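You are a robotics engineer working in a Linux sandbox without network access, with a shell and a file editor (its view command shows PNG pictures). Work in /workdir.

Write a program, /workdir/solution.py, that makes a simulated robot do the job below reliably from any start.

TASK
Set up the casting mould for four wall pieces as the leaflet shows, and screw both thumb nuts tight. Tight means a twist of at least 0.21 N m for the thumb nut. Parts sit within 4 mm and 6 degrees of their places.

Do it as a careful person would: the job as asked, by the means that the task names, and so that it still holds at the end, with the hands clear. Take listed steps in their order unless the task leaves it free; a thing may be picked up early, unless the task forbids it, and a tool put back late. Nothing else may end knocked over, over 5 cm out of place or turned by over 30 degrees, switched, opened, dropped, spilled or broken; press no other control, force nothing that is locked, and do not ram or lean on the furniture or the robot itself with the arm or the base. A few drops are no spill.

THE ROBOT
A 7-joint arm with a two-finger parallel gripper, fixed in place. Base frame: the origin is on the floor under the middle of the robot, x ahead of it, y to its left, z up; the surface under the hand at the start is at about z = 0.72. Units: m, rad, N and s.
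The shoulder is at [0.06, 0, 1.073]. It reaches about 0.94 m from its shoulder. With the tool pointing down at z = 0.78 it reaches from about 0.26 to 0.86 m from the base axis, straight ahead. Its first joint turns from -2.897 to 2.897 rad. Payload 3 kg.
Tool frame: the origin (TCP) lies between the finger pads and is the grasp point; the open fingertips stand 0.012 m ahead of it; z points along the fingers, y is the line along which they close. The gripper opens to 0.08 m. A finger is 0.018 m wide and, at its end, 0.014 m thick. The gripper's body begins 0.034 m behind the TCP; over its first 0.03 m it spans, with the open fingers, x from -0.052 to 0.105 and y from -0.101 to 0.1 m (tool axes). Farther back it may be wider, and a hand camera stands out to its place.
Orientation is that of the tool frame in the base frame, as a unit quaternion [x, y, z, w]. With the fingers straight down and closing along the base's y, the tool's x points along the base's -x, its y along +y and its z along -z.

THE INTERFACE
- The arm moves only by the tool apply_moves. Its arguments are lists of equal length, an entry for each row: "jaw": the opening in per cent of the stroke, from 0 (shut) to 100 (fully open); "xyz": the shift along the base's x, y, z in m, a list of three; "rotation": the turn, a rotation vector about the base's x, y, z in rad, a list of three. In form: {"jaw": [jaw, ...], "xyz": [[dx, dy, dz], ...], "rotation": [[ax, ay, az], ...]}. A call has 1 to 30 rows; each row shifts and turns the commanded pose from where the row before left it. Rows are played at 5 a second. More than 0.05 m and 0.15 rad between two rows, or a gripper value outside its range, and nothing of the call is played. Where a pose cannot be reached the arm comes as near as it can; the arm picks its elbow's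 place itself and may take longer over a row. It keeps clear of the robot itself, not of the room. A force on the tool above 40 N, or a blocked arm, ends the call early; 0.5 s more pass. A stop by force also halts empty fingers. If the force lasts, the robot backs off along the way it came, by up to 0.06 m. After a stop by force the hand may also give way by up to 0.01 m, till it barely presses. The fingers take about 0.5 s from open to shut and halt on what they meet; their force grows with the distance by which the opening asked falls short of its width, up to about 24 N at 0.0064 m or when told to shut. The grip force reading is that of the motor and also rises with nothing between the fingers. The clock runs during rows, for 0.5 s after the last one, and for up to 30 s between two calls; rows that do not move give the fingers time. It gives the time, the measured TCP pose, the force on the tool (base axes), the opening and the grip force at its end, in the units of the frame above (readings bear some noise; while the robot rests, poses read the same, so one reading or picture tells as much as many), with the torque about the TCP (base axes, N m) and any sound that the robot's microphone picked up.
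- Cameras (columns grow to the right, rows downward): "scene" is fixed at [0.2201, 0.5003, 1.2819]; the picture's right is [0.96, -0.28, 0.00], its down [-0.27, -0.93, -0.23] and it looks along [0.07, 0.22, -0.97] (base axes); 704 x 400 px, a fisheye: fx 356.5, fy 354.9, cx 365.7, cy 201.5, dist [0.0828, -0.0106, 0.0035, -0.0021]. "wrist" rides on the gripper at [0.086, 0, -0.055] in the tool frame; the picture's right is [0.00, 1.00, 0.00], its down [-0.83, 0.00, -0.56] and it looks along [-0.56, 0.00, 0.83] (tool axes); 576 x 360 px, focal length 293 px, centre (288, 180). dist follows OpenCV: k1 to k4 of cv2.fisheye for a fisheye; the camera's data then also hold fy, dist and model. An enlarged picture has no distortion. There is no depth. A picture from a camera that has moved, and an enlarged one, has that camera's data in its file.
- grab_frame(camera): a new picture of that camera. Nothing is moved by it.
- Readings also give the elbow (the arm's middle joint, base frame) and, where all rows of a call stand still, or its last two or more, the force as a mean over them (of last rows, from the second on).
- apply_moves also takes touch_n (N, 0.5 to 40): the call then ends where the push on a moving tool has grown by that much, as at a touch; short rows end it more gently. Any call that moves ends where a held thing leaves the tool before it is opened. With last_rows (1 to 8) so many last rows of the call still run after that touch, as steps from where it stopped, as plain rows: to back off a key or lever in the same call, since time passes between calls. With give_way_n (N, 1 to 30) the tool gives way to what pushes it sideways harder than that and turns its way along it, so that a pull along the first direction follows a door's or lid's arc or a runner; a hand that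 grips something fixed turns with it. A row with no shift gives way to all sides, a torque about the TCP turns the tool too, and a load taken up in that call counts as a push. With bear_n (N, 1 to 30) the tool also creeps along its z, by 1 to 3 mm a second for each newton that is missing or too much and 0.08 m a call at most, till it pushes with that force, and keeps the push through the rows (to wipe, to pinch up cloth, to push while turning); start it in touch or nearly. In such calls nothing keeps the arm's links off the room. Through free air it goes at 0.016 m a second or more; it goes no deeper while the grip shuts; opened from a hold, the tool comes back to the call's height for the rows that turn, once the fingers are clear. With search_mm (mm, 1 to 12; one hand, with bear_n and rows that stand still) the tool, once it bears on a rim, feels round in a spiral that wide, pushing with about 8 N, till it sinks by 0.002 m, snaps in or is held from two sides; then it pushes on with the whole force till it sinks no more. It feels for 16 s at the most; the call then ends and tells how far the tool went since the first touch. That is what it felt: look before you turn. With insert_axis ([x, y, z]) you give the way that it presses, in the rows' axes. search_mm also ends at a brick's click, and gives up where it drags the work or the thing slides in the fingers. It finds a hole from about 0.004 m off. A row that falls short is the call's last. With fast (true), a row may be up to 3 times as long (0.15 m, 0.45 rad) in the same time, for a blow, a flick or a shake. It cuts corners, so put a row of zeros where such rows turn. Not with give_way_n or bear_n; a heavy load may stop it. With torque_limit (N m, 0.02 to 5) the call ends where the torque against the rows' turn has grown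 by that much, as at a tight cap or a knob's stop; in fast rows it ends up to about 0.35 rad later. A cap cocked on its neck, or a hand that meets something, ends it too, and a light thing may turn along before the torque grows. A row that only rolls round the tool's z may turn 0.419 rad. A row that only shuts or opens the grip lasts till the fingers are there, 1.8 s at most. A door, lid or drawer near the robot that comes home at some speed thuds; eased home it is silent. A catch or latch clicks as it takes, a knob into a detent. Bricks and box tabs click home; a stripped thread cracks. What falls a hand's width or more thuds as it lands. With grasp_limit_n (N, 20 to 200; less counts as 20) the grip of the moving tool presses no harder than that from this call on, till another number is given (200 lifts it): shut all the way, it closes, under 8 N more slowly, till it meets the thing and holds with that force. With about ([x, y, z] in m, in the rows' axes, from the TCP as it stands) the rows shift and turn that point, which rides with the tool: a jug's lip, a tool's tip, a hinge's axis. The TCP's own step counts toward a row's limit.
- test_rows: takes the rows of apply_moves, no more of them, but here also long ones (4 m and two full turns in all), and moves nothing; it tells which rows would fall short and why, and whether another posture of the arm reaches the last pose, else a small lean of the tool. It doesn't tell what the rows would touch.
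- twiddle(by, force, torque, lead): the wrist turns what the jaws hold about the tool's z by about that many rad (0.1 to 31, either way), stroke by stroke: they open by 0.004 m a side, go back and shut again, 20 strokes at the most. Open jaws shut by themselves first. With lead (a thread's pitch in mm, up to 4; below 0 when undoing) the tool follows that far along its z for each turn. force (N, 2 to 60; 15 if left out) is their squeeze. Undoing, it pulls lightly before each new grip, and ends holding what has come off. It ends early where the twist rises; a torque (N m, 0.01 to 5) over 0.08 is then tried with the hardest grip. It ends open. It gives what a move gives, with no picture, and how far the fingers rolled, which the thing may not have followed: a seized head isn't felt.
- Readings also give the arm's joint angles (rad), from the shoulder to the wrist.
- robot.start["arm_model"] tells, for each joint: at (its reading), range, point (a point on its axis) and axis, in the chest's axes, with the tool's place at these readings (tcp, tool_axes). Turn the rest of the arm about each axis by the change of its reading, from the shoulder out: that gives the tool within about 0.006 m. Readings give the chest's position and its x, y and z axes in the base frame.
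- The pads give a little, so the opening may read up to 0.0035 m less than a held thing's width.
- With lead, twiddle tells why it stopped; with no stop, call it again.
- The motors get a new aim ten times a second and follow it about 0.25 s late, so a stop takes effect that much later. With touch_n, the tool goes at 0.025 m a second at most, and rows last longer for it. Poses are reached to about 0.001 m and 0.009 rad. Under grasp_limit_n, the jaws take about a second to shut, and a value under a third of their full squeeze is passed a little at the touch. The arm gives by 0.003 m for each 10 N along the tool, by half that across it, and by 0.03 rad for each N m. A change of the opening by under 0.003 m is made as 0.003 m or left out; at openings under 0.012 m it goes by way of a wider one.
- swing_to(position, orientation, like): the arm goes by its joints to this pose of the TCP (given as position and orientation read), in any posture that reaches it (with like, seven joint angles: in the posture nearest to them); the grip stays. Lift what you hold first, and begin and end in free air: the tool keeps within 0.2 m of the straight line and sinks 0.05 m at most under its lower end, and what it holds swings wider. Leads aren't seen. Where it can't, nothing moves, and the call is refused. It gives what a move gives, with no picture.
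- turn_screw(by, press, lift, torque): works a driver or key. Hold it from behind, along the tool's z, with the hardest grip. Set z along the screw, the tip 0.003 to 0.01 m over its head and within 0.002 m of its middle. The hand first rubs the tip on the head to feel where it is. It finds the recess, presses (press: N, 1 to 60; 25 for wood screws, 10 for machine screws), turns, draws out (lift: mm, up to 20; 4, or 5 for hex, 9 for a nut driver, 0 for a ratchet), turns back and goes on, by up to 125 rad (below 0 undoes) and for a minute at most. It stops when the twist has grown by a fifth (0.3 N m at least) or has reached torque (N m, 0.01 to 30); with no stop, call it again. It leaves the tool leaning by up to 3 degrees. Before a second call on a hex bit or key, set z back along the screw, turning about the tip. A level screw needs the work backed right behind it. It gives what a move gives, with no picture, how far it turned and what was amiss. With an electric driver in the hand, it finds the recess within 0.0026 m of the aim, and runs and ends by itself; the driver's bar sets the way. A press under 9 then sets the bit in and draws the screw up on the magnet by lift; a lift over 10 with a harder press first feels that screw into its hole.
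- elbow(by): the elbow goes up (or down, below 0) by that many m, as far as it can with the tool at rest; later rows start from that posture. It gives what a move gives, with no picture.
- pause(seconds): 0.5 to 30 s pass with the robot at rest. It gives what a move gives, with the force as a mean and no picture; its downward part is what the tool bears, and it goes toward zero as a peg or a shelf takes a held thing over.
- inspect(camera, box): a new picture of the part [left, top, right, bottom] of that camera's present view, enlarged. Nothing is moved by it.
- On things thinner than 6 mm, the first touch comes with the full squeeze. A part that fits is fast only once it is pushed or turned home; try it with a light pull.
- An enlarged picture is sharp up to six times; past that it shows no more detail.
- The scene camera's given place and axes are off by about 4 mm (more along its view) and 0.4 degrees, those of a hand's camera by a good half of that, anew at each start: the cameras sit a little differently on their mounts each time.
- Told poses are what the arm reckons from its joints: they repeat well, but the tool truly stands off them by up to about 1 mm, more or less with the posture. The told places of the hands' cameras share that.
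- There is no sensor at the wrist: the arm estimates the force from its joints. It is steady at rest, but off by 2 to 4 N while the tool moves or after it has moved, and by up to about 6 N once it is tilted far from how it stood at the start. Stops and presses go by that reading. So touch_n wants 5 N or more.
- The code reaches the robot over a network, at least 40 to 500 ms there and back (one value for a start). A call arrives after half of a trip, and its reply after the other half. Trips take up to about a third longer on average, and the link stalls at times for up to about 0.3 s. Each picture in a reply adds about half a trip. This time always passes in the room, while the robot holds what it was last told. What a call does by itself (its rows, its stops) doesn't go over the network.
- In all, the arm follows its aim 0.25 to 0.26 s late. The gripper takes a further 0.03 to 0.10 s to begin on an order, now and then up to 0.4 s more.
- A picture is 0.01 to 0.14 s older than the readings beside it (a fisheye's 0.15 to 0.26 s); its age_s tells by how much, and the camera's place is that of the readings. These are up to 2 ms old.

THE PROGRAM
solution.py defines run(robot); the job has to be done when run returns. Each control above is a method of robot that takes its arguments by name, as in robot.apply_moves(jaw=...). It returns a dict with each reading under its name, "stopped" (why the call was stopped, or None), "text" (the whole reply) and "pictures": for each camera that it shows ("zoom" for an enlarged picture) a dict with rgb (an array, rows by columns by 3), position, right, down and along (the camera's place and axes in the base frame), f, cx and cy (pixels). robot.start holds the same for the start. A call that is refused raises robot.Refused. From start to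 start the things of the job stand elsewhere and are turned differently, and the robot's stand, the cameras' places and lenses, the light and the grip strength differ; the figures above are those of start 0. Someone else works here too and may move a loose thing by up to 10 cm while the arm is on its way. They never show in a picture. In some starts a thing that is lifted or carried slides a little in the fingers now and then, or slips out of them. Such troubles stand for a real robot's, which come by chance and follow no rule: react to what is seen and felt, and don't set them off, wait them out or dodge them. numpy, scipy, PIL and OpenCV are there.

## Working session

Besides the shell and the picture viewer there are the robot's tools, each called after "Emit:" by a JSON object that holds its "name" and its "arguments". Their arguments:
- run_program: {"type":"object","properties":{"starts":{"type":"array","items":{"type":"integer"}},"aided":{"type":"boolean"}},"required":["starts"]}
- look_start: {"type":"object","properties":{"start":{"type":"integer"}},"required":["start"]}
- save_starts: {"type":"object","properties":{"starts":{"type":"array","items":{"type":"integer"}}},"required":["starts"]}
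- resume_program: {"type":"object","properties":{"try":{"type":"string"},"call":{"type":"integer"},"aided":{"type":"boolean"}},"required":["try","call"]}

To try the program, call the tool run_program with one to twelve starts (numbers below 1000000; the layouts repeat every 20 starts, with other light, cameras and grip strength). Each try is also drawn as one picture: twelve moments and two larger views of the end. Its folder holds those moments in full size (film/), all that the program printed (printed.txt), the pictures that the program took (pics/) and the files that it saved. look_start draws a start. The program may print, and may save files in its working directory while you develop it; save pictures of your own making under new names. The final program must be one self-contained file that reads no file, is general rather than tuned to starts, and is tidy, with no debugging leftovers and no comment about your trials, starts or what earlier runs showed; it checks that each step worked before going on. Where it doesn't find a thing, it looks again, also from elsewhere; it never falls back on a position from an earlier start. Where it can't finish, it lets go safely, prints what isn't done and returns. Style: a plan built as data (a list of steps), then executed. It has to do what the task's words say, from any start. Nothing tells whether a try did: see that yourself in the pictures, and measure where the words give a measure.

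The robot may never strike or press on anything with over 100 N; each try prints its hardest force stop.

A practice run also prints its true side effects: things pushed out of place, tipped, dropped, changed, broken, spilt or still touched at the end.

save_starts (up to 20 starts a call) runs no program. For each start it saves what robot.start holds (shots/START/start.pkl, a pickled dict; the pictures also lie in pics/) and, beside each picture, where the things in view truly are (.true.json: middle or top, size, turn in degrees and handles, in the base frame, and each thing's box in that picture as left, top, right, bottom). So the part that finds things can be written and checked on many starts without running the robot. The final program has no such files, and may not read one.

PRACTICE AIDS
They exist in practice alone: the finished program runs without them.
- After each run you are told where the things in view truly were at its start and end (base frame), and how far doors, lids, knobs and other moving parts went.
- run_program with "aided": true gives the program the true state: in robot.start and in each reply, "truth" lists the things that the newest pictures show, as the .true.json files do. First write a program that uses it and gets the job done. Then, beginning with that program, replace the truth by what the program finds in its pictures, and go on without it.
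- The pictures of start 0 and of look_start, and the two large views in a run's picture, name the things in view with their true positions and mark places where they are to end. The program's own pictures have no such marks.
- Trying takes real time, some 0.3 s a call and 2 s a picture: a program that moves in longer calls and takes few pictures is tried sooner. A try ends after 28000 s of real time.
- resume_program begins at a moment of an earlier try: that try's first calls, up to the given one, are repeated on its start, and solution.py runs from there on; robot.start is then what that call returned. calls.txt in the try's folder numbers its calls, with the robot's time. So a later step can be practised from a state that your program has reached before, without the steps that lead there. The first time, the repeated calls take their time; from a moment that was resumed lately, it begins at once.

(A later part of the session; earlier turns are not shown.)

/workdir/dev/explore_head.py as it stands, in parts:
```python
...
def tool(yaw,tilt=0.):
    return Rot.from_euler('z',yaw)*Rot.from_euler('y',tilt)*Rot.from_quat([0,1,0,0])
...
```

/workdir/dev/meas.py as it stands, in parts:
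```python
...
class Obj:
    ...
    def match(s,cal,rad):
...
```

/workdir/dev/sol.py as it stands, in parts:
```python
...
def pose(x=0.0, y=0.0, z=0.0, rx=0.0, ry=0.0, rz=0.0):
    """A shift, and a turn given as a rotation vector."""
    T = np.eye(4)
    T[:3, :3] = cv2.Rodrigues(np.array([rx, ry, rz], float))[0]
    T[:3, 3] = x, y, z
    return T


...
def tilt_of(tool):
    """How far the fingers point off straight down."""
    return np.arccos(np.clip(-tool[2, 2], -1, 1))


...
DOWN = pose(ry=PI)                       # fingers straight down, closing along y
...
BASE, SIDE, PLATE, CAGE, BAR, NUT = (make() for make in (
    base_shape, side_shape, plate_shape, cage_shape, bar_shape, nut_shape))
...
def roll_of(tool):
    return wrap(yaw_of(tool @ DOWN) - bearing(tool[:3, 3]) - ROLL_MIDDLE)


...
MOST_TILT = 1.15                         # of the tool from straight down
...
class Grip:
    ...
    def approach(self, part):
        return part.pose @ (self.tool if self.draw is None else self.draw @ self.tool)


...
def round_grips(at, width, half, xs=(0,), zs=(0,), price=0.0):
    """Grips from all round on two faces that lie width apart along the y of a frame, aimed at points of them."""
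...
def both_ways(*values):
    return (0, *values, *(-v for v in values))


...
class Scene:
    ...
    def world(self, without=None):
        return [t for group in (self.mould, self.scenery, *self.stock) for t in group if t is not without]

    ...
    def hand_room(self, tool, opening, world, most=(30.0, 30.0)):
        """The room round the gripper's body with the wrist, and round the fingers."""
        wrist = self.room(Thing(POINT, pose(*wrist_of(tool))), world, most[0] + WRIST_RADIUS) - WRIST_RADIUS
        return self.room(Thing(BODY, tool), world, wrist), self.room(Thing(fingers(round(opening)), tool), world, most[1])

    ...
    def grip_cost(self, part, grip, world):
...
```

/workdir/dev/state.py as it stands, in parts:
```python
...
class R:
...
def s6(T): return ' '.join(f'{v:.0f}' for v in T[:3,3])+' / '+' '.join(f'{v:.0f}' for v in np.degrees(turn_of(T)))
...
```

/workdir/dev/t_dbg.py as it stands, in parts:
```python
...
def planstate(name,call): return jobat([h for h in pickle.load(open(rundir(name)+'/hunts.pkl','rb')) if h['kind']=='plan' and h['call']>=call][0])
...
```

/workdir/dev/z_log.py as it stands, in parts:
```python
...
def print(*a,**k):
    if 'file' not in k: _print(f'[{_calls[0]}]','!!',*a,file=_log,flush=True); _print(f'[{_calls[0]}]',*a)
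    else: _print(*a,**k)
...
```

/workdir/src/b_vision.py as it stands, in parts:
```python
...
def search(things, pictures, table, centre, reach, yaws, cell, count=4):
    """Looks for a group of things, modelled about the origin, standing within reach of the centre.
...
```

```bash
cd /workdir/dev && cat > d.py <<'E'
from t_dbg import *
for c in (347,431):
  job=planstate('021_start104',c); part=[g[0] for g in job.stock if len(g)==1 and g[0].shape is CAGE][0]
  w=job.world(part); R=[]
  for g in round_grips(pose(z=-10), 12, (42, 9), both_ways(16, 32,44),(0,-6)):
    t=g.approach(part)
    if tilt_of(t)<MOST_TILT: R.append((round(job.grip_cost(part,g,w),1),-round(min(job.hand_room(t,g.opening,w+[part])),1),np.round(job.hand_room(t,g.opening,w+[part]),1).tolist(),np.round(job.hand_room(t,g.opening,w),1).tolist(),s6(g.tool@DOWN),round(tilt_of(t),2),round(roll_of(t),2),g.opening))
  for r in sorted(R)[:7]: print(*r)
E
python d.py
```

```text
3.4 -3.0 [3.0, 6.0] [3.0, 9.2] -44 0 -21 / -180 0 0 0.02 0.72 24
3.7 -3.0 [3.0, 6.0] [3.0, 9.2] -44 0 -21 / 0 180 0 0.02 -2.43 24
3.9 -3.0 [3.0, 6.0] [6.0, 10.0] -44 0 -24 / -180 0 0 0.02 0.72 24
3.9 -3.0 [3.0, 6.0] [6.0, 10.0] -44 0 -24 / -180 0 0 0.02 0.72 24
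4.2 -3.0 [3.0, 6.0] [6.0, 10.0] -44 0 -24 / 0 180 0 0.02 -2.43 24
4.2 -3.0 [3.0, 6.0] [6.0, 10.0] -44 0 -24 / 0 180 0 0.02 -2.43 24
4.2 -2.0 [2.0, 2.1] [13.9, 2.1] -32 0 -27 / -180 0 0 0.02 0.69 24
1.6 -1.5 [8.9, 1.5] [26.4, 1.5] 44 0 -16 / 0 165 0 0.26 -1.56 24
1.7 -1.5 [8.9, 1.5] [26.4, 1.5] 44 0 -16 / -178 0 -23 0.26 1.58 24
1.8 -1.7 [12.9, 1.7] [27.1, 1.7] 45 0 -20 / -178 0 -23 0.26 1.58 24
1.8 -1.7 [12.9, 1.7] [27.1, 1.7] 45 0 -20 / 0 165 0 0.26 -1.57 24
1.9 -1.5 [23.3, 1.5] [26.1, 1.5] 46 0 -19 / -174 0 -47 0.52 1.58 24
2.4 -0.9 [11.1, 0.9] [27.7, 0.9] 46 0 -18 / -178 0 -23 0.26 1.57 24
2.4 -0.9 [11.1, 0.9] [27.7, 0.9] 46 0 -18 / 0 165 0 0.26 -1.57 24
```

```bash
cd /workdir/dev && sed -i 's/both_ways(16, 32,44),(0,-6)/(32,-32)/; s/for c in (347,431)/for c in (431,)/; s/\[:7\]/[:12]/' d.py && python d.py
```

```text
inf 0.8 [13.9, -0.8] [13.9, -0.8] 42 0 -20 / -166 0 -69 0.78 1.58 18
inf 0.8 [13.9, -0.8] [13.9, -0.8] 42 0 -20 / -166 0 -69 0.78 1.58 24
inf 1.9 [7.8, -1.9] [7.8, -1.9] 39 0 -22 / 0 150 0 0.52 -1.56 18
inf 1.9 [7.8, -1.9] [7.8, -1.9] 39 0 -22 / 0 150 0 0.52 -1.56 24
inf 1.9 [18.3, -1.9] [28.5, -1.9] 39 0 -22 / -174 0 -47 0.52 1.58 18
inf 1.9 [18.3, -1.9] [28.5, -1.9] 39 0 -22 / -174 0 -47 0.52 1.58 24
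inf 2.8 [5.2, -2.8] [20.4, -2.8] 36 0 -24 / -178 0 -23 0.26 1.59 18
inf 2.8 [5.2, -2.8] [20.4, -2.8] 36 0 -24 / -178 0 -23 0.26 1.59 24
inf 2.8 [5.2, -2.8] [20.4, -2.8] 36 0 -24 / 0 165 0 0.26 -1.55 18
inf 2.8 [5.2, -2.8] [20.4, -2.8] 36 0 -24 / 0 165 0 0.26 -1.55 24
inf 3.3 [-1.0, -3.3] [11.2, -3.3] 32 0 -24 / -180 0 0 0.01 1.59 18
inf 3.3 [-1.0, -3.3] [11.2, -3.3] 32 0 -24 / -180 0 0 0.01 1.59 24
```

```bash
cd /workdir/dev && python - <<'E'
import re
def show(run,a,b,skip='test_rows every|settle|gap 0.08 |gap 0.079|gap 0.080'):
    for l in open(f'/workdir/runs/{run}/log.txt'):
        m=re.match(r'\[(\d+)\]',l)
        if m and a<=int(m[1])<=b and not re.search(skip,l): print(re.sub(r' +',' ',l.strip())[:235].replace('the commanded pose now lies on the row','').replace('apply_moves','am'))
show('021_start105',186,229)
print(); show('021_start105',266,310)
E
cat > lg.py <<'E'
import re,sys
run,a,b=sys.argv[1],int(sys.argv[2]),int(sys.argv[3]); skip='test_rows every|settle|gap 0.08 |gap 0.079|gap 0.080'+''.join('|'+s for s in sys.argv[4:])
for l in open(f'/workdir/runs/{run}/log.txt'):
    m=re.match(r'\[(\d+)\]',l)
    if m and a<=int(m[1])<=b and not re.search(skip,l):
        l=re.sub(r' +',' ',l.strip()).replace('apply_moves','am').replace('the force on the tool changed by as much as was asked','TOUCH'); l=re.sub(r'; the commanded pose.*','',l); print(re.sub(r' t\d+\.\d+| q1 \S+','',l)[:235])
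E
```

```text
[186] recognise side reach 150 credit 5.19 367.4 395.3 726.0 / -74.4 63.0 -61.8 (15.5s)
[188] checked side 9.54 from 71.4 -129.9 -14.1 / -88.1 28.1 -27.6 grip -7.0 -12.1 -31.0 / -29.6 -110.4 110.4 w 62 open 74 tilt 0.52 DETOUR 96.0 -151.8 68.4 / -23.7 87.8 23.3 (11.9s)
[189] am 19 t476.3 [0.3362, 0.3974, 0.7815] F [-1.2, 0.2, 2.2] gap 0.0741 q1 1.429
[190] am 4 {'touch_n': 12} t478.1 [0.3359, 0.3974, 0.7667] F [-1.3, -0.4, 2.9] gap 0.0741 q1 1.421
[192] fit pinpoint side 1 0.94 at 367.5 395.4 725.6 / -74.3 63.0 -61.8 d -0.0 0.4 0.2 / 0.0 0.0 0.0
[192] fit pinpoint side 1 0.95 at 367.5 395.4 725.9 / -74.0 62.7 -62.0 d -0.0 -0.3 -0.0 / 0.5 -0.0 0.0
[193] am 2 t480.8 [0.336, 0.3976, 0.7608] F [0.0, 0.1, 0.7] gap 0.0741 q1 1.422
[194] am 7 {'touch_n': 10} t483.1 [0.336, 0.3972, 0.7386] F [0.1, 0.0, 0.8] gap 0.0741 q1 1.428
[195] am 3 t484.9 [0.336, 0.3973, 0.7387] F [0.2, 0.0, 0.9] gap 0.0616 q1 1.428
[196] am 6 t487.0 [0.3364, 0.3973, 0.7634] F [0.4, 0.1, -0.9] gap 0.0616 q1 1.435
[197] am 27 t493.6 [0.3365, 0.3577, 0.8902] F [0.2, 0.7, 0.2] gap 0.0616 q1 1.29
[199] fit feel side 1 0.93 at 369.2 361.9 883.6 / 11.3 89.7 -12.7 d 0.1 -0.4 -0.1 / 0.1 0.2 -1.1
[199] fit feel side 1 0.93 at 369.2 361.9 883.6 / 11.3 89.7 -12.7 d 0.1 -0.4 -0.1 / 0.1 0.2 -1.1
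[199] fit feel side 1 0.93 at 369.2 361.9 883.6 / 11.3 89.7 -12.7 d 0.1 -0.4 -0.1 / 0.1 0.2 -1.1
[199] feel side True grip -6.7 -12.2 -30.9 / -29.0 -111.1 111.1 (1.1s)
[200] am 6 {'touch_n': 12} t498.9 [0.3358, 0.359, 0.8506] F [0.6, 0.7, 1.1] gap 0.0616 q1 1.346
[201] am 13 {'touch_n': 10} t502.6 [0.3357, 0.3592, 0.8166] F [-0.4, 0.0, 0.7] gap 0.0616 q1 1.328
[202] am 3 t504.3 [0.3357, 0.3592, 0.8166] F [-0.3, -0.1, 1.8] gap 0.0676 q1 1.328
[203] am 8 t506.8 [0.3355, 0.3587, 0.8769] F [0.5, -0.1, -0.1] gap 0.0676 q1 1.333
[205] checked side 3.52 from 96.0 -151.8 68.4 / -23.7 87.8 23.3 grip 0.0 0.0 -5.0 / -48.9 0.0 173.2 w 12 open 24 tilt 1.02 (0.7s)
[206] am 22 t514.3 [0.3643, 0.3639, 0.9334] F [-0.1, -1.8, 2.3] gap 0.0614 q1 1.178
[207] am 21 {'touch_n': 12} t518.0 [0.3649, 0.3646, 0.8805] F [1.1, -1.5, 0.8] gap 0.0614 q1 1.15 stopped in row 14: the force on the tool changed by as much as was asked; 's line, as far 
[207] !! set the near side into its slot: a move was stopped (stopped in row 14: the force on the tool changed by as much as was asked; 's line, as far along as the tool got)
[208] am 7 t520.4 [0.3646, 0.364, 0.9209] F [-0.2, -1.8, -0.1] gap 0.0614 q1 1.154
[210] checked side 4.84 from 96.0 -151.8 68.4 / -23.7 87.8 23.3 grip -36.0 0.0 -5.0 / -48.9 0.0 173.2 w 12 open 24 tilt 1.02 (3.4s)
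[211] am 7 t530.1 [0.3639, 0.363, 0.9456] F [1.3, -0.9, 1.1] gap 0.0614 q1 1.178
[212] am 16 {'touch_n': 12} t534.3 [0.3639, 0.363, 0.8797] F [-0.3, -2.1, 1.7] gap 0.0614 q1 1.141 stopped in row 16: the force on the tool changed by as much as was asked; 's line, as far
[212] !! set the near side into its slot: a move was stopped (stopped in row 16: the force on the tool changed by as much as was asked; 's line, as far along as the tool got)
[213] am 7 t536.6 [0.3638, 0.3626, 0.9206] F [-0.9, -1.0, -1.2] gap 0.0614 q1 1.145
[215] checked side 5.89 from 96.0 -151.8 68.4 / -23.7 87.8 23.3 grip 0.0 0.0 -5.0 / -48.9 0.0 173.2 w 12 open 47 tilt 1.02 draw (19.9s)
[216] am 9 t570.3 [0.3602, 0.354, 0.9337] F [0.1, -1.6, 0.3] gap 0.0614 q1 1.169
[217] am 21 {'touch_n': 12} t574.0 [0.3605, 0.3544, 0.8796] F [-1.0, -1.6, 1.7] gap 0.0614 q1 1.145 stopped in row 13: the force on the tool changed by as much as was asked; 's line, as fa
[217] !! set the near side into its slot: a move was stopped (stopped in row 13: the force on the tool changed by as much as was asked; 's line, as far along as the tool got)
[218] am 7 t576.4 [0.3604, 0.354, 0.9199] F [1.0, -1.5, -1.4] gap 0.0614 q1 1.157
[220] checked side 5.94 from 96.0 -151.8 68.4 / -23.7 87.8 23.3 grip 0.0 0.0 -5.0 / -48.9 0.0 173.2 w 12 open 47 tilt 1.02 draw (21.0s)
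[221] am 11 t610.7 [0.3661, 0.3738, 0.9328] F [0.9, -1.9, 0.1] gap 0.0614 q1 1.126
[222] am 21 {'touch_n': 12} t614.3 [0.3655, 0.3746, 0.8789] F [0.3, -1.5, 2.2] gap 0.0614 q1 1.11 stopped in row 14: the force on the tool changed by as much as was asked; 's line, as far 
[222] !! set the near side into its slot: a move was stopped (stopped in row 14: the force on the tool changed by as much as was asked; 's line, as far along as the tool got)
[223] am 7 t616.7 [0.3657, 0.3733, 0.9193] F [0.0, -1.3, 0.2] gap 0.0614 q1 1.108
[225] checked side 6.17 from 96.0 -151.8 68.4 / -23.7 87.8 23.3 grip -74.8 0.0 -6.2 / 68.9 -0.0 -166.3 w 12 open 24 tilt 0.79 DETOUR 111.5 -153.3 42.4 / -0.2 0.0 0.0 (22.2s)
[226] am 11 t651.3 [0.3638, 0.3634, 0.9357] F [0.0, 0.2, 2.2] gap 0.0614 q1 1.227
[227] am 6 {'touch_n': 12} t653.5 [0.3628, 0.3635, 0.9114] F [0.7, -1.4, -0.6] gap 0.0614 q1 1.243
[229] fit pinpoint side 1 0.02 at 365.5 368.4 808.2 / 13.8 89.2 -13.8 d 0.2 0.5 -0.4 / 0.3 -0.0 -0.0
[229] fit pinpoint side 1 0.01 at 365.5 368.4 807.8 / 13.8 89.2 -13.9 d 0.4 0.0 -0.0 / 0.0 -0.0 -0.0
[229] !! set the near side into its slot: the side is not where it was

[266] am 4 {'touch_n': 12} t971.7 [0.2003, 0.4362, 0.7672] F [-0.6, -0.9, 1.3] gap 0.0741 q1 1.613
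[268] fit pinpoint side 1 0.94 at 283.1 419.5 725.8 / -88.3 25.4 -25.0 d -0.1 0.5 0.0 / -0.0 0.0 0.0
[268] fit pinpoint side 1 0.94 at 283.0 419.5 725.9 / -87.9 25.4 -24.9 d -0.0 -0.1 -0.0 / 0.4 -0.0 0.1
[269] am 2 t975.0 [0.2, 0.4353, 0.7605] F [-1.0, -1.3, 1.1] gap 0.0741 q1 1.616
[270] am 7 {'touch_n': 10} t977.4 [0.1998, 0.4355, 0.738] F [-0.7, -0.6, 1.9] gap 0.0741 q1 1.613
[271] am 3 t979.2 [0.1997, 0.4355, 0.738] F [-0.7, -0.5, 1.8] gap 0.0616 q1 1.613
[272] am 6 t981.4 [0.1996, 0.4351, 0.7629] F [-0.6, -0.7, -0.7] gap 0.0616 q1 1.641
[273] am 30 t988.9 [0.2991, 0.4011, 0.9488] F [0.0, 0.2, -0.3] gap 0.0616 q1 -0.225
[274] am 10 t992.8 [0.3217, 0.3907, 0.9588] F [0.0, 0.4, -1.5] gap 0.0616 q1 -0.721 out of reach, approached as far as the arm can: row 7 (row 7: the arm would meet the robot's body; short by 0.005 m and 0.087 rad)
[274] !! set the near side into its slot: a move was stopped (the pose is out of reach)
[275] test_rows would fall short: row 4, 5, 6, 7, 8, 9, 11 (row 4: the arm would meet the robot's body; short by 0.008 m and 0.105 rad; another posture of the arm reaches the last pose)
[276] test_rows would fall short: row 4, 5, 6, 7, 8, 9 (row 4: the arm would meet the robot's body; short by 0.011 m and 0.07 rad; another posture of the arm reaches the last pose)
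[277] test_rows would fall short: row 4, 5, 6, 7 (row 4: the arm would meet the robot's body; short by 0.027 m and 0.052 rad; no clear posture reaches the last pose from here; it does with the tool turned by [-0.14,
[278] test_rows would fall short: row 4, 5, 6, 7 (row 4: the arm would meet the robot's body; short by 0.026 m and 0.052 rad; no clear posture reaches the last pose from here; it does with the tool turned by [-0.122,
[279] test_rows would fall short: row 5, 6, 7, 8, 9, 10, 11, 12, 13, 14, 15, 16, 17, 18, 19, 20, 21, 22, 23, 24, 25, 26, 27, 28, 29, 30 (row 5: the arm would meet the robot's body; short by 0.005 m and 0.297 rad; ano
[280] test_rows would fall short: row 5, 6, 7, 8, 9, 10, 11, 12, 13, 14, 15, 16, 17, 18, 19, 20, 21, 22, 23, 24, 25, 26, 27, 28, 29, 30 (row 5: the arm would meet the robot's body; short by 0.006 m and 0.297 rad; ano
[281] test_rows would fall short: row 5, 6, 7, 8, 9, 10, 11, 12, 13, 14, 15, 16, 17, 18, 19, 20, 21, 22, 23, 24, 25, 26, 27, 28, 29, 30 (row 5: the arm would meet the robot's body; short by 0.004 m and 0.297 rad; ano
[282] test_rows would fall short: row 9, 10, 11 (row 9: joint 6 at its end (1 is at the shoulder); short by 0.015 m and 0.0 rad; another posture of the arm reaches the last pose)
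[282] checked side 8.68 from 73.1 -172.1 139.1 / 15.5 89.5 -22.3 grip -79.1 -11.6 -31.0 / -29.5 -110.4 110.4 w 62 open 68 tilt 0.98 DETOUR 237.2 -41.3 67.9 / 23.3 87.7 -23.7 (49.5s)
[283] am 11 t1058.5 [0.5283, 0.3665, 0.9621] F [-1.0, 1.5, -1.4] gap 0.0616 q1 -1.381
[285] fit feel side 1 0.96 at 547.6 339.7 882.9 / 58.6 75.5 -58.2 d 0.6 -0.1 -0.1 / 0.3 0.2 0.0
[285] fit feel side 1 0.96 at 547.6 339.7 882.9 / 58.6 75.5 -58.2 d 0.1 -1.0 -0.1 / 0.3 0.2 0.0
[285] fit feel side 1 0.96 at 547.6 339.7 882.9 / 58.6 75.5 -58.2 d 0.6 -0.1 -0.1 / 0.3 0.2 0.0
[285] feel side True grip -79.6 -11.6 -31.1 / -29.8 -110.3 110.8 (1.1s)
[286] am 6 {'touch_n': 12} t1063.8 [0.5278, 0.3676, 0.9238] F [-0.6, 0.2, -0.1] gap 0.0616 q1 -1.255
[287] am 13 {'touch_n': 10} t1065.2 [0.5275, 0.3664, 0.9215] F [-1.1, 0.7, -0.7] gap 0.0616 q1 -1.243 out of reach, approached as far as the arm can: row 2 (row 2: joint 6 at its end (1 is at the shoulder); short by 0.004 m an
[287] !! set the near side into its slot: the side doesn't get down to the table
[288] am 7 t1067.6 [0.5269, 0.3667, 0.9616] F [0.0, 2.5, -1.2] gap 0.0616 q1 -1.18
[289] test_rows would fall short: row 6, 7, 8, 9, 10 (row 6: the arm would meet the robot's body; short by 0.016 m and 0.035 rad; another posture of the arm reaches the last pose)
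[290] test_rows would fall short: row 4, 5, 6, 7, 8, 9, 10 (row 4: joint 6 at its end (1 is at the shoulder); short by 0.007 m and 0.052 rad; another posture of the arm reaches the last pose)
[291] test_rows would fall short: row 6, 7, 8 (row 6: the arm would meet the robot's body; short by 0.034 m and 0.087 rad; no clear posture reaches the last pose from here; it does with the tool turned by [-0.035, 0.
[292] test_rows would fall short: row 4, 5, 6, 7, 8, 9, 10, 11, 12, 13, 14, 15, 16, 17, 18, 19, 20, 21, 22, 23, 24, 25, 26, 27, 28, 29, 30 (row 4: joint 6 at its end (1 is at the shoulder); short by 0.009 m and 0.192
[293] test_rows would fall short: row 5, 6, 7, 8, 9, 10, 11, 12 (row 5: joint 6 at its end (1 is at the shoulder); short by 0.029 m and 0.07 rad; another posture of the arm reaches the last pose)
[294] checked side 8.84 from 237.3 -42.4 141.5 / 23.2 87.6 -23.9 grip -79.6 -11.6 -31.1 / -29.8 -110.3 110.8 w 62 open 68 tilt 1.04 DETOUR 110.0 -140.4 68.4 / 23.3 87.7 -23.7 (36.1s)
[295] am 10 t1114.1 [0.3871, 0.3874, 0.9638] F [0.3, 1.7, -2.1] gap 0.0616 q1 -0.805 out of reach, approached as far as the arm can: row 7 (row 7: the arm would meet the robot's body; short by 0.019 m and 0.0 rad)
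[295] !! set the near side into its slot: a move was stopped (the pose is out of reach)
[296] checked side 8.85 from 123.5 -126.3 143.9 / 23.4 87.9 -23.8 grip -79.6 -11.6 -31.1 / -29.8 -110.3 110.8 w 62 open 68 tilt 1.05 DETOUR 81.8 -140.4 68.4 / 23.3 87.7 -23.7 (6.1s)
[297] am 7 t1124.1 [0.348, 0.4071, 0.9624] F [-0.2, -1.2, -1.1] gap 0.0616 q1 -0.85
[299] fit feel side 1 0.98 at 367.8 379.6 883.4 / 58.2 75.2 -58.4 d -0.1 -0.0 -0.0 / 0.2 -0.0 -0.0
[299] fit feel side 1 0.98 at 367.8 379.6 883.4 / 58.2 75.2 -58.4 d -0.1 -0.0 -0.0 / 0.2 -0.0 -0.0
[299] fit feel side 1 0.98 at 367.8 379.6 883.4 / 58.2 75.2 -58.4 d -0.1 -0.0 -0.0 / 0.2 -0.0 -0.0
[299] feel side True grip -79.6 -11.7 -31.0 / -29.8 -110.1 111.0 (1.0s)
[300] am 6 {'touch_n': 12} t1129.3 [0.3477, 0.4077, 0.9225] F [1.3, 0.6, 0.1] gap 0.0616 q1 -0.908
[301] am 13 {'touch_n': 10} t1133.0 [0.3484, 0.4077, 0.888] F [-0.7, 0.8, -0.2] gap 0.0616 q1 -0.911
[302] am 3 t1135.0 [0.3482, 0.4077, 0.8881] F [-0.7, 1.0, 0.9] gap 0.0676 q1 -0.909
[303] am 8 t1137.6 [0.3481, 0.4071, 0.9478] F [-0.3, -0.7, -2.0] gap 0.0676 q1 -0.873
[304] am 6 t1139.8 [0.348, 0.4079, 1.0505] F [0.8, 1.0, -1.3] gap 0.0676 q1 -0.592
[305] swing_to 0 t1144.2 [0.383, 0.4573, 1.0498] F [-0.7, 0.2, 1.0] gap 0.0676 q1 0.948
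[307] checked side 3.45 from 81.8 -140.4 68.4 / 23.3 87.7 -23.7 grip 0.0 0.0 -5.0 / -48.9 0.0 173.2 w 12 open 24 tilt 1.02 (0.7s)
[308] am 21 t1151.8 [0.3655, 0.3855, 0.9327] F [-1.6, -1.5, 0.0] gap 0.0239 q1 1.009
[309] am 21 {'touch_n': 12} t1157.1 [0.3657, 0.3854, 0.837] F [0.0, -0.5, 0.7] gap 0.0239 q1 0.965
```

```bash
cd /workdir/dev && python lg.py 021_start107 225 256 'fit feel' 'am [2-3] \['; echo; python lg.py 021_start107 545 560 'fit feel'; echo; python lg.py 021_start107 404 445 'fit feel'; python lg.py 021_start107 674 682;  python lg.py 021_start109 408 419
```

```text
[225] am 3 [0.3949, -0.2744, 0.7884] F [-1.4, 0.8, 1.7] gap 0.0112
[226] am 6 [0.3948, -0.2745, 0.8129] F [0.0, 1.3, 0.7] gap 0.0112
[227] am 21 [0.5198, 0.0935, 0.8748] F [0.0, 1.5, 0.7] gap 0.0112
[228] am 4 {'touch_n': 12} [0.5197, 0.0937, 0.8629] F [0.8, 2.5, 0.0] gap 0.0112
[230] feel cage True grip -0.2 -0.2 -1.5 / -0.2 -0.1 179.9 (0.7s)
[230] fit align base 8 0.87 at 520.1 39.4 741.3 / -0.0 0.1 -89.9 d 0.2 0.1 -0.1 / 0.0 -0.0 0.0
[231] am 3 [0.5207, 0.0937, 0.8559] F [-1.2, 1.9, -0.5] gap 0.0112
[232] am 2 [0.5194, 0.0939, 0.8559] F [-1.3, 2.4, -0.3] gap 0.0112
[233] am 2 [0.5205, 0.0929, 0.8557] F [-0.5, 1.0, 0.1] gap 0.0112
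[234] am 2 [0.5208, 0.0942, 0.8557] F [-0.7, 1.9, 0.2] gap 0.0112
[235] am 18 {'touch_n': 10} [0.5217, 0.0938, 0.8106] F [-0.3, 1.7, 1.3] gap 0.0111 stopped in row 18: TOUCH
[236] am 3 {'touch_n': 10} [0.5219, 0.0938, 0.8106] F [-1.8, 1.8, 2.5] gap 0.0111 stopped in row 3: TOUCH
[236] lower height 1.3 short 5.4 (0.0s)
[236] !! hang cage 1 in its notches: the cage doesn't go in
[237] am 7 [0.5215, 0.0942, 0.8503] F [0.5, 2.3, -1.6] gap 0.0111
[238] am 30 [0.5198, 0.0943, 0.9111] F [-0.3, 0.9, -0.8] gap 0.0111
[239] am 4 [0.5191, 0.0941, 0.8745] F [-0.7, 0.8, 1.5] gap 0.0111
[240] am 4 {'touch_n': 12} [0.5195, 0.0936, 0.8628] F [-1.4, 1.5, 0.8] gap 0.0111
[242] feel cage True grip -1.8 -0.1 3.1 / -1.5 0.2 -179.8 (0.8s)
[242] fit align base 8 0.88 at 520.7 39.7 741.0 / -0.0 -0.1 -89.9 d 0.7 -0.4 -0.4 / 0.1 -0.1 0.1
[243] am 2 [0.5186, 0.0939, 0.8597] F [-1.0, 0.3, -0.1] gap 0.0111
[244] am 19 {'touch_n': 10} [0.5187, 0.094, 0.8105] F [-2.4, 2.9, 7.2] gap 0.0111
[244] lower height 0.3 short 2.2 (0.0s)
[244] !! hang cage 1 in its notches: the cage doesn't go in
[245] am 7 [0.5188, 0.0938, 0.8478] F [-1.7, 2.0, -0.4] gap 0.0111
[246] am 30 [0.521, 0.0942, 0.91] F [-1.1, 1.6, 0.7] gap 0.0111
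[247] am 3 [0.5213, 0.0945, 0.8808] F [-2.2, 1.3, 0.7] gap 0.0111
[248] am 4 {'touch_n': 12} [0.5214, 0.0934, 0.8662] F [-1.7, 2.2, -0.3] gap 0.0111
[250] feel cage True grip -0.0 -0.2 4.6 / 0.7 -0.1 179.9 (0.9s)
[250] fit align base 8 0.87 at 520.1 39.5 741.5 / -0.0 0.0 -89.9 d -0.8 -0.6 0.5 / -0.1 0.1 -0.0
[251] am 2 [0.5194, 0.0925, 0.862] F [-0.9, 1.6, -1.0] gap 0.0111
[252] am 19 {'touch_n': 10} [0.5195, 0.0935, 0.8104] F [-1.1, 5.2, 3.0] gap 0.0111
[252] lower height 0.3 short 0.1 (0.0s)
[253] am 3 [0.5195, 0.0936, 0.8104] F [-0.8, 2.4, -0.3] gap 0.018
[254] am 7 [0.519, 0.0928, 0.8639] F [-1.3, 1.4, 0.6] gap 0.018
[256] fit offset_from_seat base 8 0.90 at 520.3 39.4 741.2 / -0.0 0.1 -89.9 d 0.1 0.2 -0.2 / -0.0 0.0 -0.1
[256] fit offset_from_seat cage 1 0.95 at 520.3 93.2 805.0 / 0.6 -0.1 -179.8 d 0.1 0.2 0.7 / 0.1 0.5 0.1
[256] offset_from_seat 0.1 0.1 -0.3 / 0.1 0.5 0.1 (0.7s)
[256] STEP hang cage 2 in its notches

[545] am 6 [0.5614, -0.1302, 0.7602] F [0.6, -0.4, -0.6] gap 0.0296
[546] am 28 [0.521, -0.0651, 0.869] F [-0.7, 2.2, -1.8] gap 0.0296
[547] am 4 {'touch_n': 12} [0.5218, -0.0645, 0.8552] F [-1.1, 1.3, -0.8] gap 0.0296
[549] feel nut True grip 0.2 -0.4 -2.1 / -0.4 -0.0 150.0 (0.8s)
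[549] fit align base 14 0.70 at 520.3 39.6 740.9 / 0.0 0.0 -89.7 d -0.3 0.4 0.1 / -0.1 -0.1 -0.0
[550] am 3 [0.5204, -0.0652, 0.8485] F [-2.1, 1.3, 0.3] gap 0.0296
[551] am 2 [0.5203, -0.0639, 0.8483] F [-2.0, 0.5, 0.4] gap 0.0296
[552] am 8 {'touch_n': 10} [0.5207, -0.0637, 0.8411] F [-5.9, 1.5, 5.8] gap 0.0284
[552] lower height 0 short 2.8 (0.0s)
[553] twiddle 0 {'by': 25, 'force': 20, 'torque': 0.3, 'lead': 1.25} [0.5201, -0.0638, 0.8374] F [-0.8, -0.1, 2.6] gap 0.0063 fingers rolled: 3.142 | strokes: 2 | stopped: the grip shut on nothing
[554] twiddle 0 {'by': 25, 'force': 20, 'torque': 0.3, 'lead': 1.25} [0.5203, -0.0638, 0.836] F [-1.4, 1.4, 0.5] gap 0.0133 fingers rolled: 3.211 | strokes: 5 | stopped: it turns too hard, or the strokes slip, at about 0.20 N m
[555] twiddle 0 {'by': 25, 'force': 20, 'torque': 0.3, 'lead': 1.25} [0.5213, -0.0635, 0.8344] F [-0.8, 0.5, 0.8] gap 0.0145 fingers rolled: 2.862 | strokes: 4 | stopped: it turns too hard, or the strokes slip, at about 0.23 N m
[556] twiddle 0 {'by': 25, 'force': 20, 'torque': 0.3, 'lead': 1.25} [0.5203, -0.0627, 0.8379] F [-0.7, -0.5, -1.3] gap 0.015 fingers rolled: 13.02 | strokes: 7 | stopped: it turns too hard, or the strokes slip, at about 0.21 N m
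[557] twiddle 0 {'by': 25, 'force': 20, 'torque': 0.3, 'lead': 1.25} [0.5203, -0.0627, 0.8378] F [-0.7, -0.4, -1.4] gap 0.0 fingers rolled: 0.0 | strokes: 0 | stopped: the jaws are shut, and hold nothing
[558] am 6 [0.5204, -0.0627, 0.8778] F [-1.3, 2.3, -1.4] gap 0.0
[560] fit offset_from_seat base 14 0.77 at 520.0 39.6 741.4 / -0.0 0.2 -89.7 d 0.1 -0.2 0.5 / -0.2 0.1 -0.0
[560] fit offset_from_seat nut 1 0.15 at 522.0 -65.2 852.1 / -0.5 -0.5 -100.5 d -0.0 0.3 -1.1 / 0.3 -0.7 5.5
[560] offset_from_seat None (0.5s)
[560] !! screw the right thumb nut tight: the nut doesn't sit tight on the bar

[406] recognise bar reach 150 credit 5.05 602.1 -42.1 719.9 / 136.1 117.2 0.4 (12.3s)
[408] checked bar 32.61 from 81.8 81.5 -8.9 / -0.5 -0.9 171.3 grip -102.2 -1.4 3.1 / 0.4 -0.2 38.5 w 39 open 46 tilt 0.00 vague DETOUR 76.8 96.9 -7.7 / -0.5 -0.9 171.5 topples (13.3s)
[409] am 30 [0.5877, -0.1438, 0.8523] F [-0.1, 2.5, 0.6] gap 0.0461
[410] am 6 [0.5876, -0.1439, 0.7789] F [-1.3, 1.6, 0.5] gap 0.0461
[411] am 5 {'touch_n': 12} [0.5878, -0.1442, 0.7636] F [-0.6, 2.2, 1.0] gap 0.0461
[413] fit pinpoint bar 1 0.95 at 601.3 -41.5 732.1 / -0.4 -0.3 81.6 d 0.4 2.3 0.2 / -0.0 -0.0 1.2
[413] fit pinpoint bar 1 0.96 at 601.3 -41.4 732.0 / 0.2 0.3 81.5 d 0.1 -0.0 -0.1 / 0.7 0.0 -0.0
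[414] am 2 [0.5868, -0.143, 0.7567] F [0.0, 1.2, 0.4] gap 0.0461
[415] am 2 [0.5882, -0.1421, 0.758] F [-1.7, 2.7, -1.3] gap 0.0461
[416] am 2 [0.588, -0.1432, 0.7567] F [-1.7, 2.2, -0.6] gap 0.0461
[417] am 2 [0.5881, -0.1423, 0.7579] F [-1.7, 2.2, -0.3] gap 0.0461
[418] am 7 {'touch_n': 10} [0.5873, -0.1424, 0.7359] F [1.1, 1.4, -0.3] gap 0.0461
[419] am 3 [0.5905, -0.1429, 0.7363] F [4.6, -1.2, -0.1] gap 0.0348
[420] am 6 [0.5916, -0.1417, 0.7614] F [8.3, 2.2, -2.2] gap 0.033
[421] am 18 [0.5876, -0.1416, 0.861] F [-1.9, 2.8, -1.4] gap 0.0 stopped in row 5: the held thing left the tool
[421] !! lay the clamp bar on the studs: the bar has slipped out
[422] am 7 [0.5879, -0.1416, 0.9011] F [0.8, 2.0, -0.8] gap 0.0
[423] am 2 [0.5877, -0.1418, 0.9107] F [1.3, 1.1, -0.1] gap 0.0
[433] recognise bar reach 150 credit 4.30 597.7 -38.0 719.9 / -124.5 126.4 -3.7 (11.6s)
[435] checked bar 29.05 from 77.8 76.6 -9.0 / 3.6 -0.1 -1.1 grip 53.4 0.6 4.1 / -0.5 -5.0 -164.0 w 28 open 35 tilt 0.00 vague DETOUR -283.7 -62.2 -8.7 / 3.6 -0.1 -0.9 topples (10.6s)
[436] am 18 [0.5959, -0.0911, 0.8077] F [0.7, 2.5, 1.2] gap 0.0354
[437] am 10 {'touch_n': 12} [0.5963, -0.0917, 0.7635] F [0.0, 1.7, 1.5] gap 0.0354
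[439] fit pinpoint bar 1 0.73 at 595.7 -38.0 731.5 / 2.8 -2.7 -90.9 d -0.1 0.2 -0.4 / 0.0 -0.0 -0.0
[439] fit pinpoint bar 1 0.79 at 595.7 -37.9 731.3 / 2.2 -2.2 -90.9 d -0.0 -0.0 -0.2 / -0.7 -0.1 0.0
[440] am 2 [0.5953, -0.0916, 0.7569] F [-0.9, 1.8, 1.4] gap 0.0354
[441] am 7 {'touch_n': 10} [0.5954, -0.0915, 0.7348] F [-1.7, -0.3, 0.5] gap 0.0354
[442] am 3 [0.5958, -0.0916, 0.7348] F [0.2, 0.1, 0.5] gap 0.0265
[443] am 6 [0.5967, -0.0912, 0.7595] F [2.4, 2.1, -1.8] gap 0.0265
[444] am 28 [0.5954, -0.0917, 0.8942] F [-1.0, 1.3, -0.3] gap 0.0 stopped in row 7: the held thing left the tool
[444] !! lay the clamp bar on the studs: the bar has slipped out
[445] am 7 [0.5955, -0.0915, 0.9346] F [-1.9, 3.2, -1.0] gap 0.0
[674] fit pinpoint nut 1 0.98 at 548.6 -184.8 737.5 / -0.4 -0.7 4.3 d 0.0 -0.1 0.6 / -0.0 0.0 -0.3
[674] fit pinpoint nut 1 0.98 at 548.5 -184.8 737.4 / -0.1 -0.4 4.3 d -0.1 0.0 -0.1 / 0.3 0.3 -0.0
[675] am 2 [0.548, -0.1845, 0.7583] F [-2.5, 4.0, -0.4] gap 0.0427
[676] am 2 [0.5492, -0.1857, 0.7571] F [-2.2, 3.7, -1.3] gap 0.0427
[677] am 2 [0.5478, -0.1848, 0.7582] F [-0.8, 2.9, -1.0] gap 0.0427
[678] am 2 [0.5492, -0.1844, 0.7581] F [-2.1, 2.5, -1.6] gap 0.0427
[679] am 7 {'touch_n': 10} [0.5487, -0.1842, 0.7359] F [-2.1, 2.4, 0.1] gap 0.0427
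[680] am 3 [0.5487, -0.1842, 0.7362] F [-2.0, 2.7, 0.6] gap 0.0292
[681] am 6 [0.5489, -0.1841, 0.761] F [-1.3, 2.0, 0.6] gap 0.0292
[682] am 29 [0.5469, -0.1686, 0.9108] F [-1.1, 1.7, 0.2] gap 0.0 heard: thud | stopped in row 10: the held thing left the tool
[682] !! screw the right thumb nut tight: the nut has slipped out
[408] fit offset_from_seat base 13 0.82 at 481.2 396.0 741.3 / -0.1 -0.1 -45.1 d 0.1 -0.2 -0.5 / -0.1 0.0 -0.1
[408] fit offset_from_seat nut 1 0.98 at 407.7 469.1 834.0 / -0.1 -0.2 164.4 d -0.1 0.7 0.8 / -0.2 0.0 -0.5
[408] offset_from_seat -0.1 0.7 0.8 / -0.2 0.0 -0.5 (0.4s)
[408] STEP screw the right thumb nut tight
[410] checked nut 16.26 from 345.6 -16.0 -20.7 / -169.5 -59.0 -0.7 grip 1.0 1.7 -18.5 / -76.4 132.3 20.5 w 31 open 43 tilt 0.52 DETOUR 213.9 -135.4 -5.4 / 95.0 -25.4 22.3 topples (1.6s)
[411] am 27 [0.7142, 0.1381, 0.7828] F [-1.3, -0.1, 1.6] gap 0.0425
[412] am 4 {'touch_n': 12} [0.7139, 0.1381, 0.7677] F [-0.9, -0.9, 2.0] gap 0.0425
[414] fit pinpoint nut 1 0.90 at 713.8 139.2 721.9 / -179.3 12.6 -1.1 d 0.1 0.6 -0.7 / -0.0 0.0 1.3
[414] fit pinpoint nut 1 0.89 at 713.7 139.2 721.9 / -179.5 12.5 -0.4 d -0.1 0.0 0.0 / -0.2 -0.4 -0.1
[415] am 2 [0.7142, 0.1374, 0.7623] F [-0.1, 0.3, 1.7] gap 0.0425
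[416] am 7 {'touch_n': 10} [0.7146, 0.1375, 0.74] F [-1.2, -0.6, 1.8] gap 0.0425
[417] am 3 [0.7146, 0.1375, 0.7401] F [-1.1, -0.5, 2.0] gap 0.0279
[418] am 6 [0.714, 0.1376, 0.7649] F [-0.5, -0.9, 0.3] gap 0.0279
[419] am 30 [0.7143, 0.1371, 0.9018] F [-1.0, -1.2, 2.2] gap 0.0 heard: thud | stopped in row 6: the held thing left the tool
[419] !! screw the right thumb nut tight: the nut has slipped out
```

```bash
cd /workdir/dev && cat > nuts.py <<'E'
import re,sys,glob
for pre in sys.argv[1:]:
  for run in sorted(glob.glob(f'/workdir/runs/{pre}*')):
    L=open(run+'/log.txt').read().split('\n')
    for i,l in enumerate(L):
        if 'lower height 0 short' in l:
            g=[x for x in L[:i] if 'feel nut' in x][-1].split('grip')[1].split('(')[0].split()
            st=[x for x in L[:i] if 'settle' in x][-1].split('settle')[1].split()[:2]
            m=re.search(r'\[([^\]]*)\] F (\[.*?\]) gap (\S+)',L[i-1].split(' t',1)[1]); tw=[]
            for x in L[i+1:]:
                if 'twiddle' not in x: break
                tw.append(x)
            end=re.search(r't\d+\.\d \[(.*?)\]',tw[-1])[1] if tw else m[1]
            d=[round(1000*(float(a)-float(b)),1) for a,b in zip(m[1].split(','),end.split(','))]
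            off=next((x for x in L[i:] if '  offset_from_seat' in x),'').split('offset_from_seat')[-1].split()[:3]
            print(run[-7:],l.split()[0],'short',l.split()[5],'grip',*g[:3],g[4],g[5],'F',m[2],m[3],'STOP' if 'stopped' in L[i-1] else '','d',d,len(tw),'torque' in tw[-1].split('stopped')[-1][-40:] if tw and 'stopped' in tw[-1] else '-',*off)
E
python nuts.py 020 021
```

```text
start13 [356] short 1.2 grip -0.4 0.9 -0.2 0.2 1.3 F [-1.6, 0.8, 4.4] 0.0292  d [0.3, -1.0, 8.4] 2 True 0.0 0.2 -0.7
start13 [380] short 1.2 grip -0.6 -0.2 -1.4 -0.1 0.2 F [-0.7, 2.3, 3.8] 0.0294  d [-0.4, -1.4, 11.2] 3 True 0.0 0.5 0.8
start16 [367] short 0.3 grip 1.4 1.1 -1.2 1.4 0.3 F [-0.6, -1.1, -0.2] 0.0294  d [1.8, -1.4, 8.1] 3 True 0.0 -1.1 -0.3
start16 [392] short 0.9 grip 0.4 0.6 -1.6 0.7 -0.0 F [-0.3, -1.3, -0.2] 0.0283  d [0.6, -0.3, 6.2] 3 True 0.1 -0.3 0.3
_start7 [330] short 0.3 grip -1.5 0.8 -1.2 0.2 0.5 F [-1.2, 1.0, 2.0] 0.0306  d [8.1, 6.7, -17.3] 6 False None (0.3s)
_start7 [402] short 0.7 grip -1.6 -0.1 -1.6 0.1 0.1 F [0.2, 0.5, 2.2] 0.0282  d [-0.8, -1.2, 7.0] 3 True -0.0 0.1 0.1
tart100 [323] short 2.0 grip 1.1 0.1 -2.1 0.2 -0.4 F [-4.3, -0.8, 6.1] 0.0283  d [-0.3, 1.4, 7.0] 3 True -0.2 0.9 0.3
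tart100 [345] short 1.9 grip 0.5 -0.1 -2.7 0.1 -0.2 F [-3.4, -0.7, 5.2] 0.0283  d [-0.8, -1.6, 4.5] 4 True -0.4 0.3 -0.2
tart103 [425] short 1.5 grip 0.1 0.5 -2.0 0.2 -0.7 F [0.4, -0.7, 1.0] 0.0285  d [-0.7, 0.4, 10.8] 3 True -0.0 0.3 0.5
tart103 [450] short 0.6 grip -0.1 -0.2 -1.5 0.1 0.0 F [2.3, -0.8, 0.3] 0.0285  d [-0.4, 0.1, 10.8] 2 True -0.4 0.6 0.7
tart105 [595] short 0.6 grip -0.0 0.4 -1.9 -0.2 -0.1 F [-1.2, 1.3, 0.1] 0.0306  d [-0.6, 1.2, 7.1] 3 True 0.1 -0.9 0.9
tart105 [617] short 0.2 grip -0.4 -0.4 -2.1 0.2 -0.4 F [-0.8, -0.3, -0.3] 0.0283  d [-0.1, 0.8, 7.5] 3 True -0.3 0.0 0.9
tart106 [419] short 0.8 grip 0.2 0.4 -1.7 0.2 -0.1 F [-1.2, -0.5, -0.1] 0.0304 STOP d [0.2, 0.3, 5.7] 3 True -0.0 0.4 0.4
tart106 [532] short 0.8 grip 0.8 0.4 -0.7 -0.0 -0.3 F [-0.4, 0.8, 2.9] 0.0304  d [1.4, 0.4, 4.4] 3 True -0.0 0.7 0.6
tart107 [529] short 1.4 grip 0.3 0.1 -0.1 -0.1 -0.6 F [-2.0, 1.5, 1.7] 0.0298 STOP d [-1.7, -2.7, 6.9] 3 True 0.2 0.2 1.2
tart107 [552] short 2.8 grip 0.2 -0.4 -2.1 -0.4 -0.0 F [-5.9, 1.5, 5.8] 0.0284  d [0.4, -1.0, 3.3] 5 False None (0.5s)
tart107 [709] short 0.7 grip 0.4 -1.1 -2.8 -0.5 0.1 F [-0.8, 2.4, 0.7] 0.0284 STOP d [-0.7, -0.2, 5.7] 3 True -0.2 -1.4 1.0
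tart108 [508] short 0.8 grip 0.1 0.2 -1.9 -0.1 0.1 F [0.1, -0.1, -0.8] 0.0304  d [-0.3, -0.2, 5.6] 3 True 0.1 0.5 1.1
tart108 [531] short 0.9 grip 0.0 0.2 -2.1 -0.3 0.2 F [-0.2, 2.0, -0.7] 0.0304  d [0.4, 0.5, 5.0] 3 True -0.3 0.1 -0.2
tart109 [402] short 0.7 grip 0.2 -0.0 -1.1 0.0 -0.0 F [-0.2, -1.4, 2.3] 0.0304 STOP d [0.0, 0.1, 6.5] 3 True -0.1 0.7 0.8
tart109 [548] short 0.6 grip 0.8 1.6 -1.3 0.2 -0.2 F [-0.4, -0.4, 1.7] 0.0282  d [0.1, 1.2, 6.0] 3 True 0.1 -0.6 0.7
```

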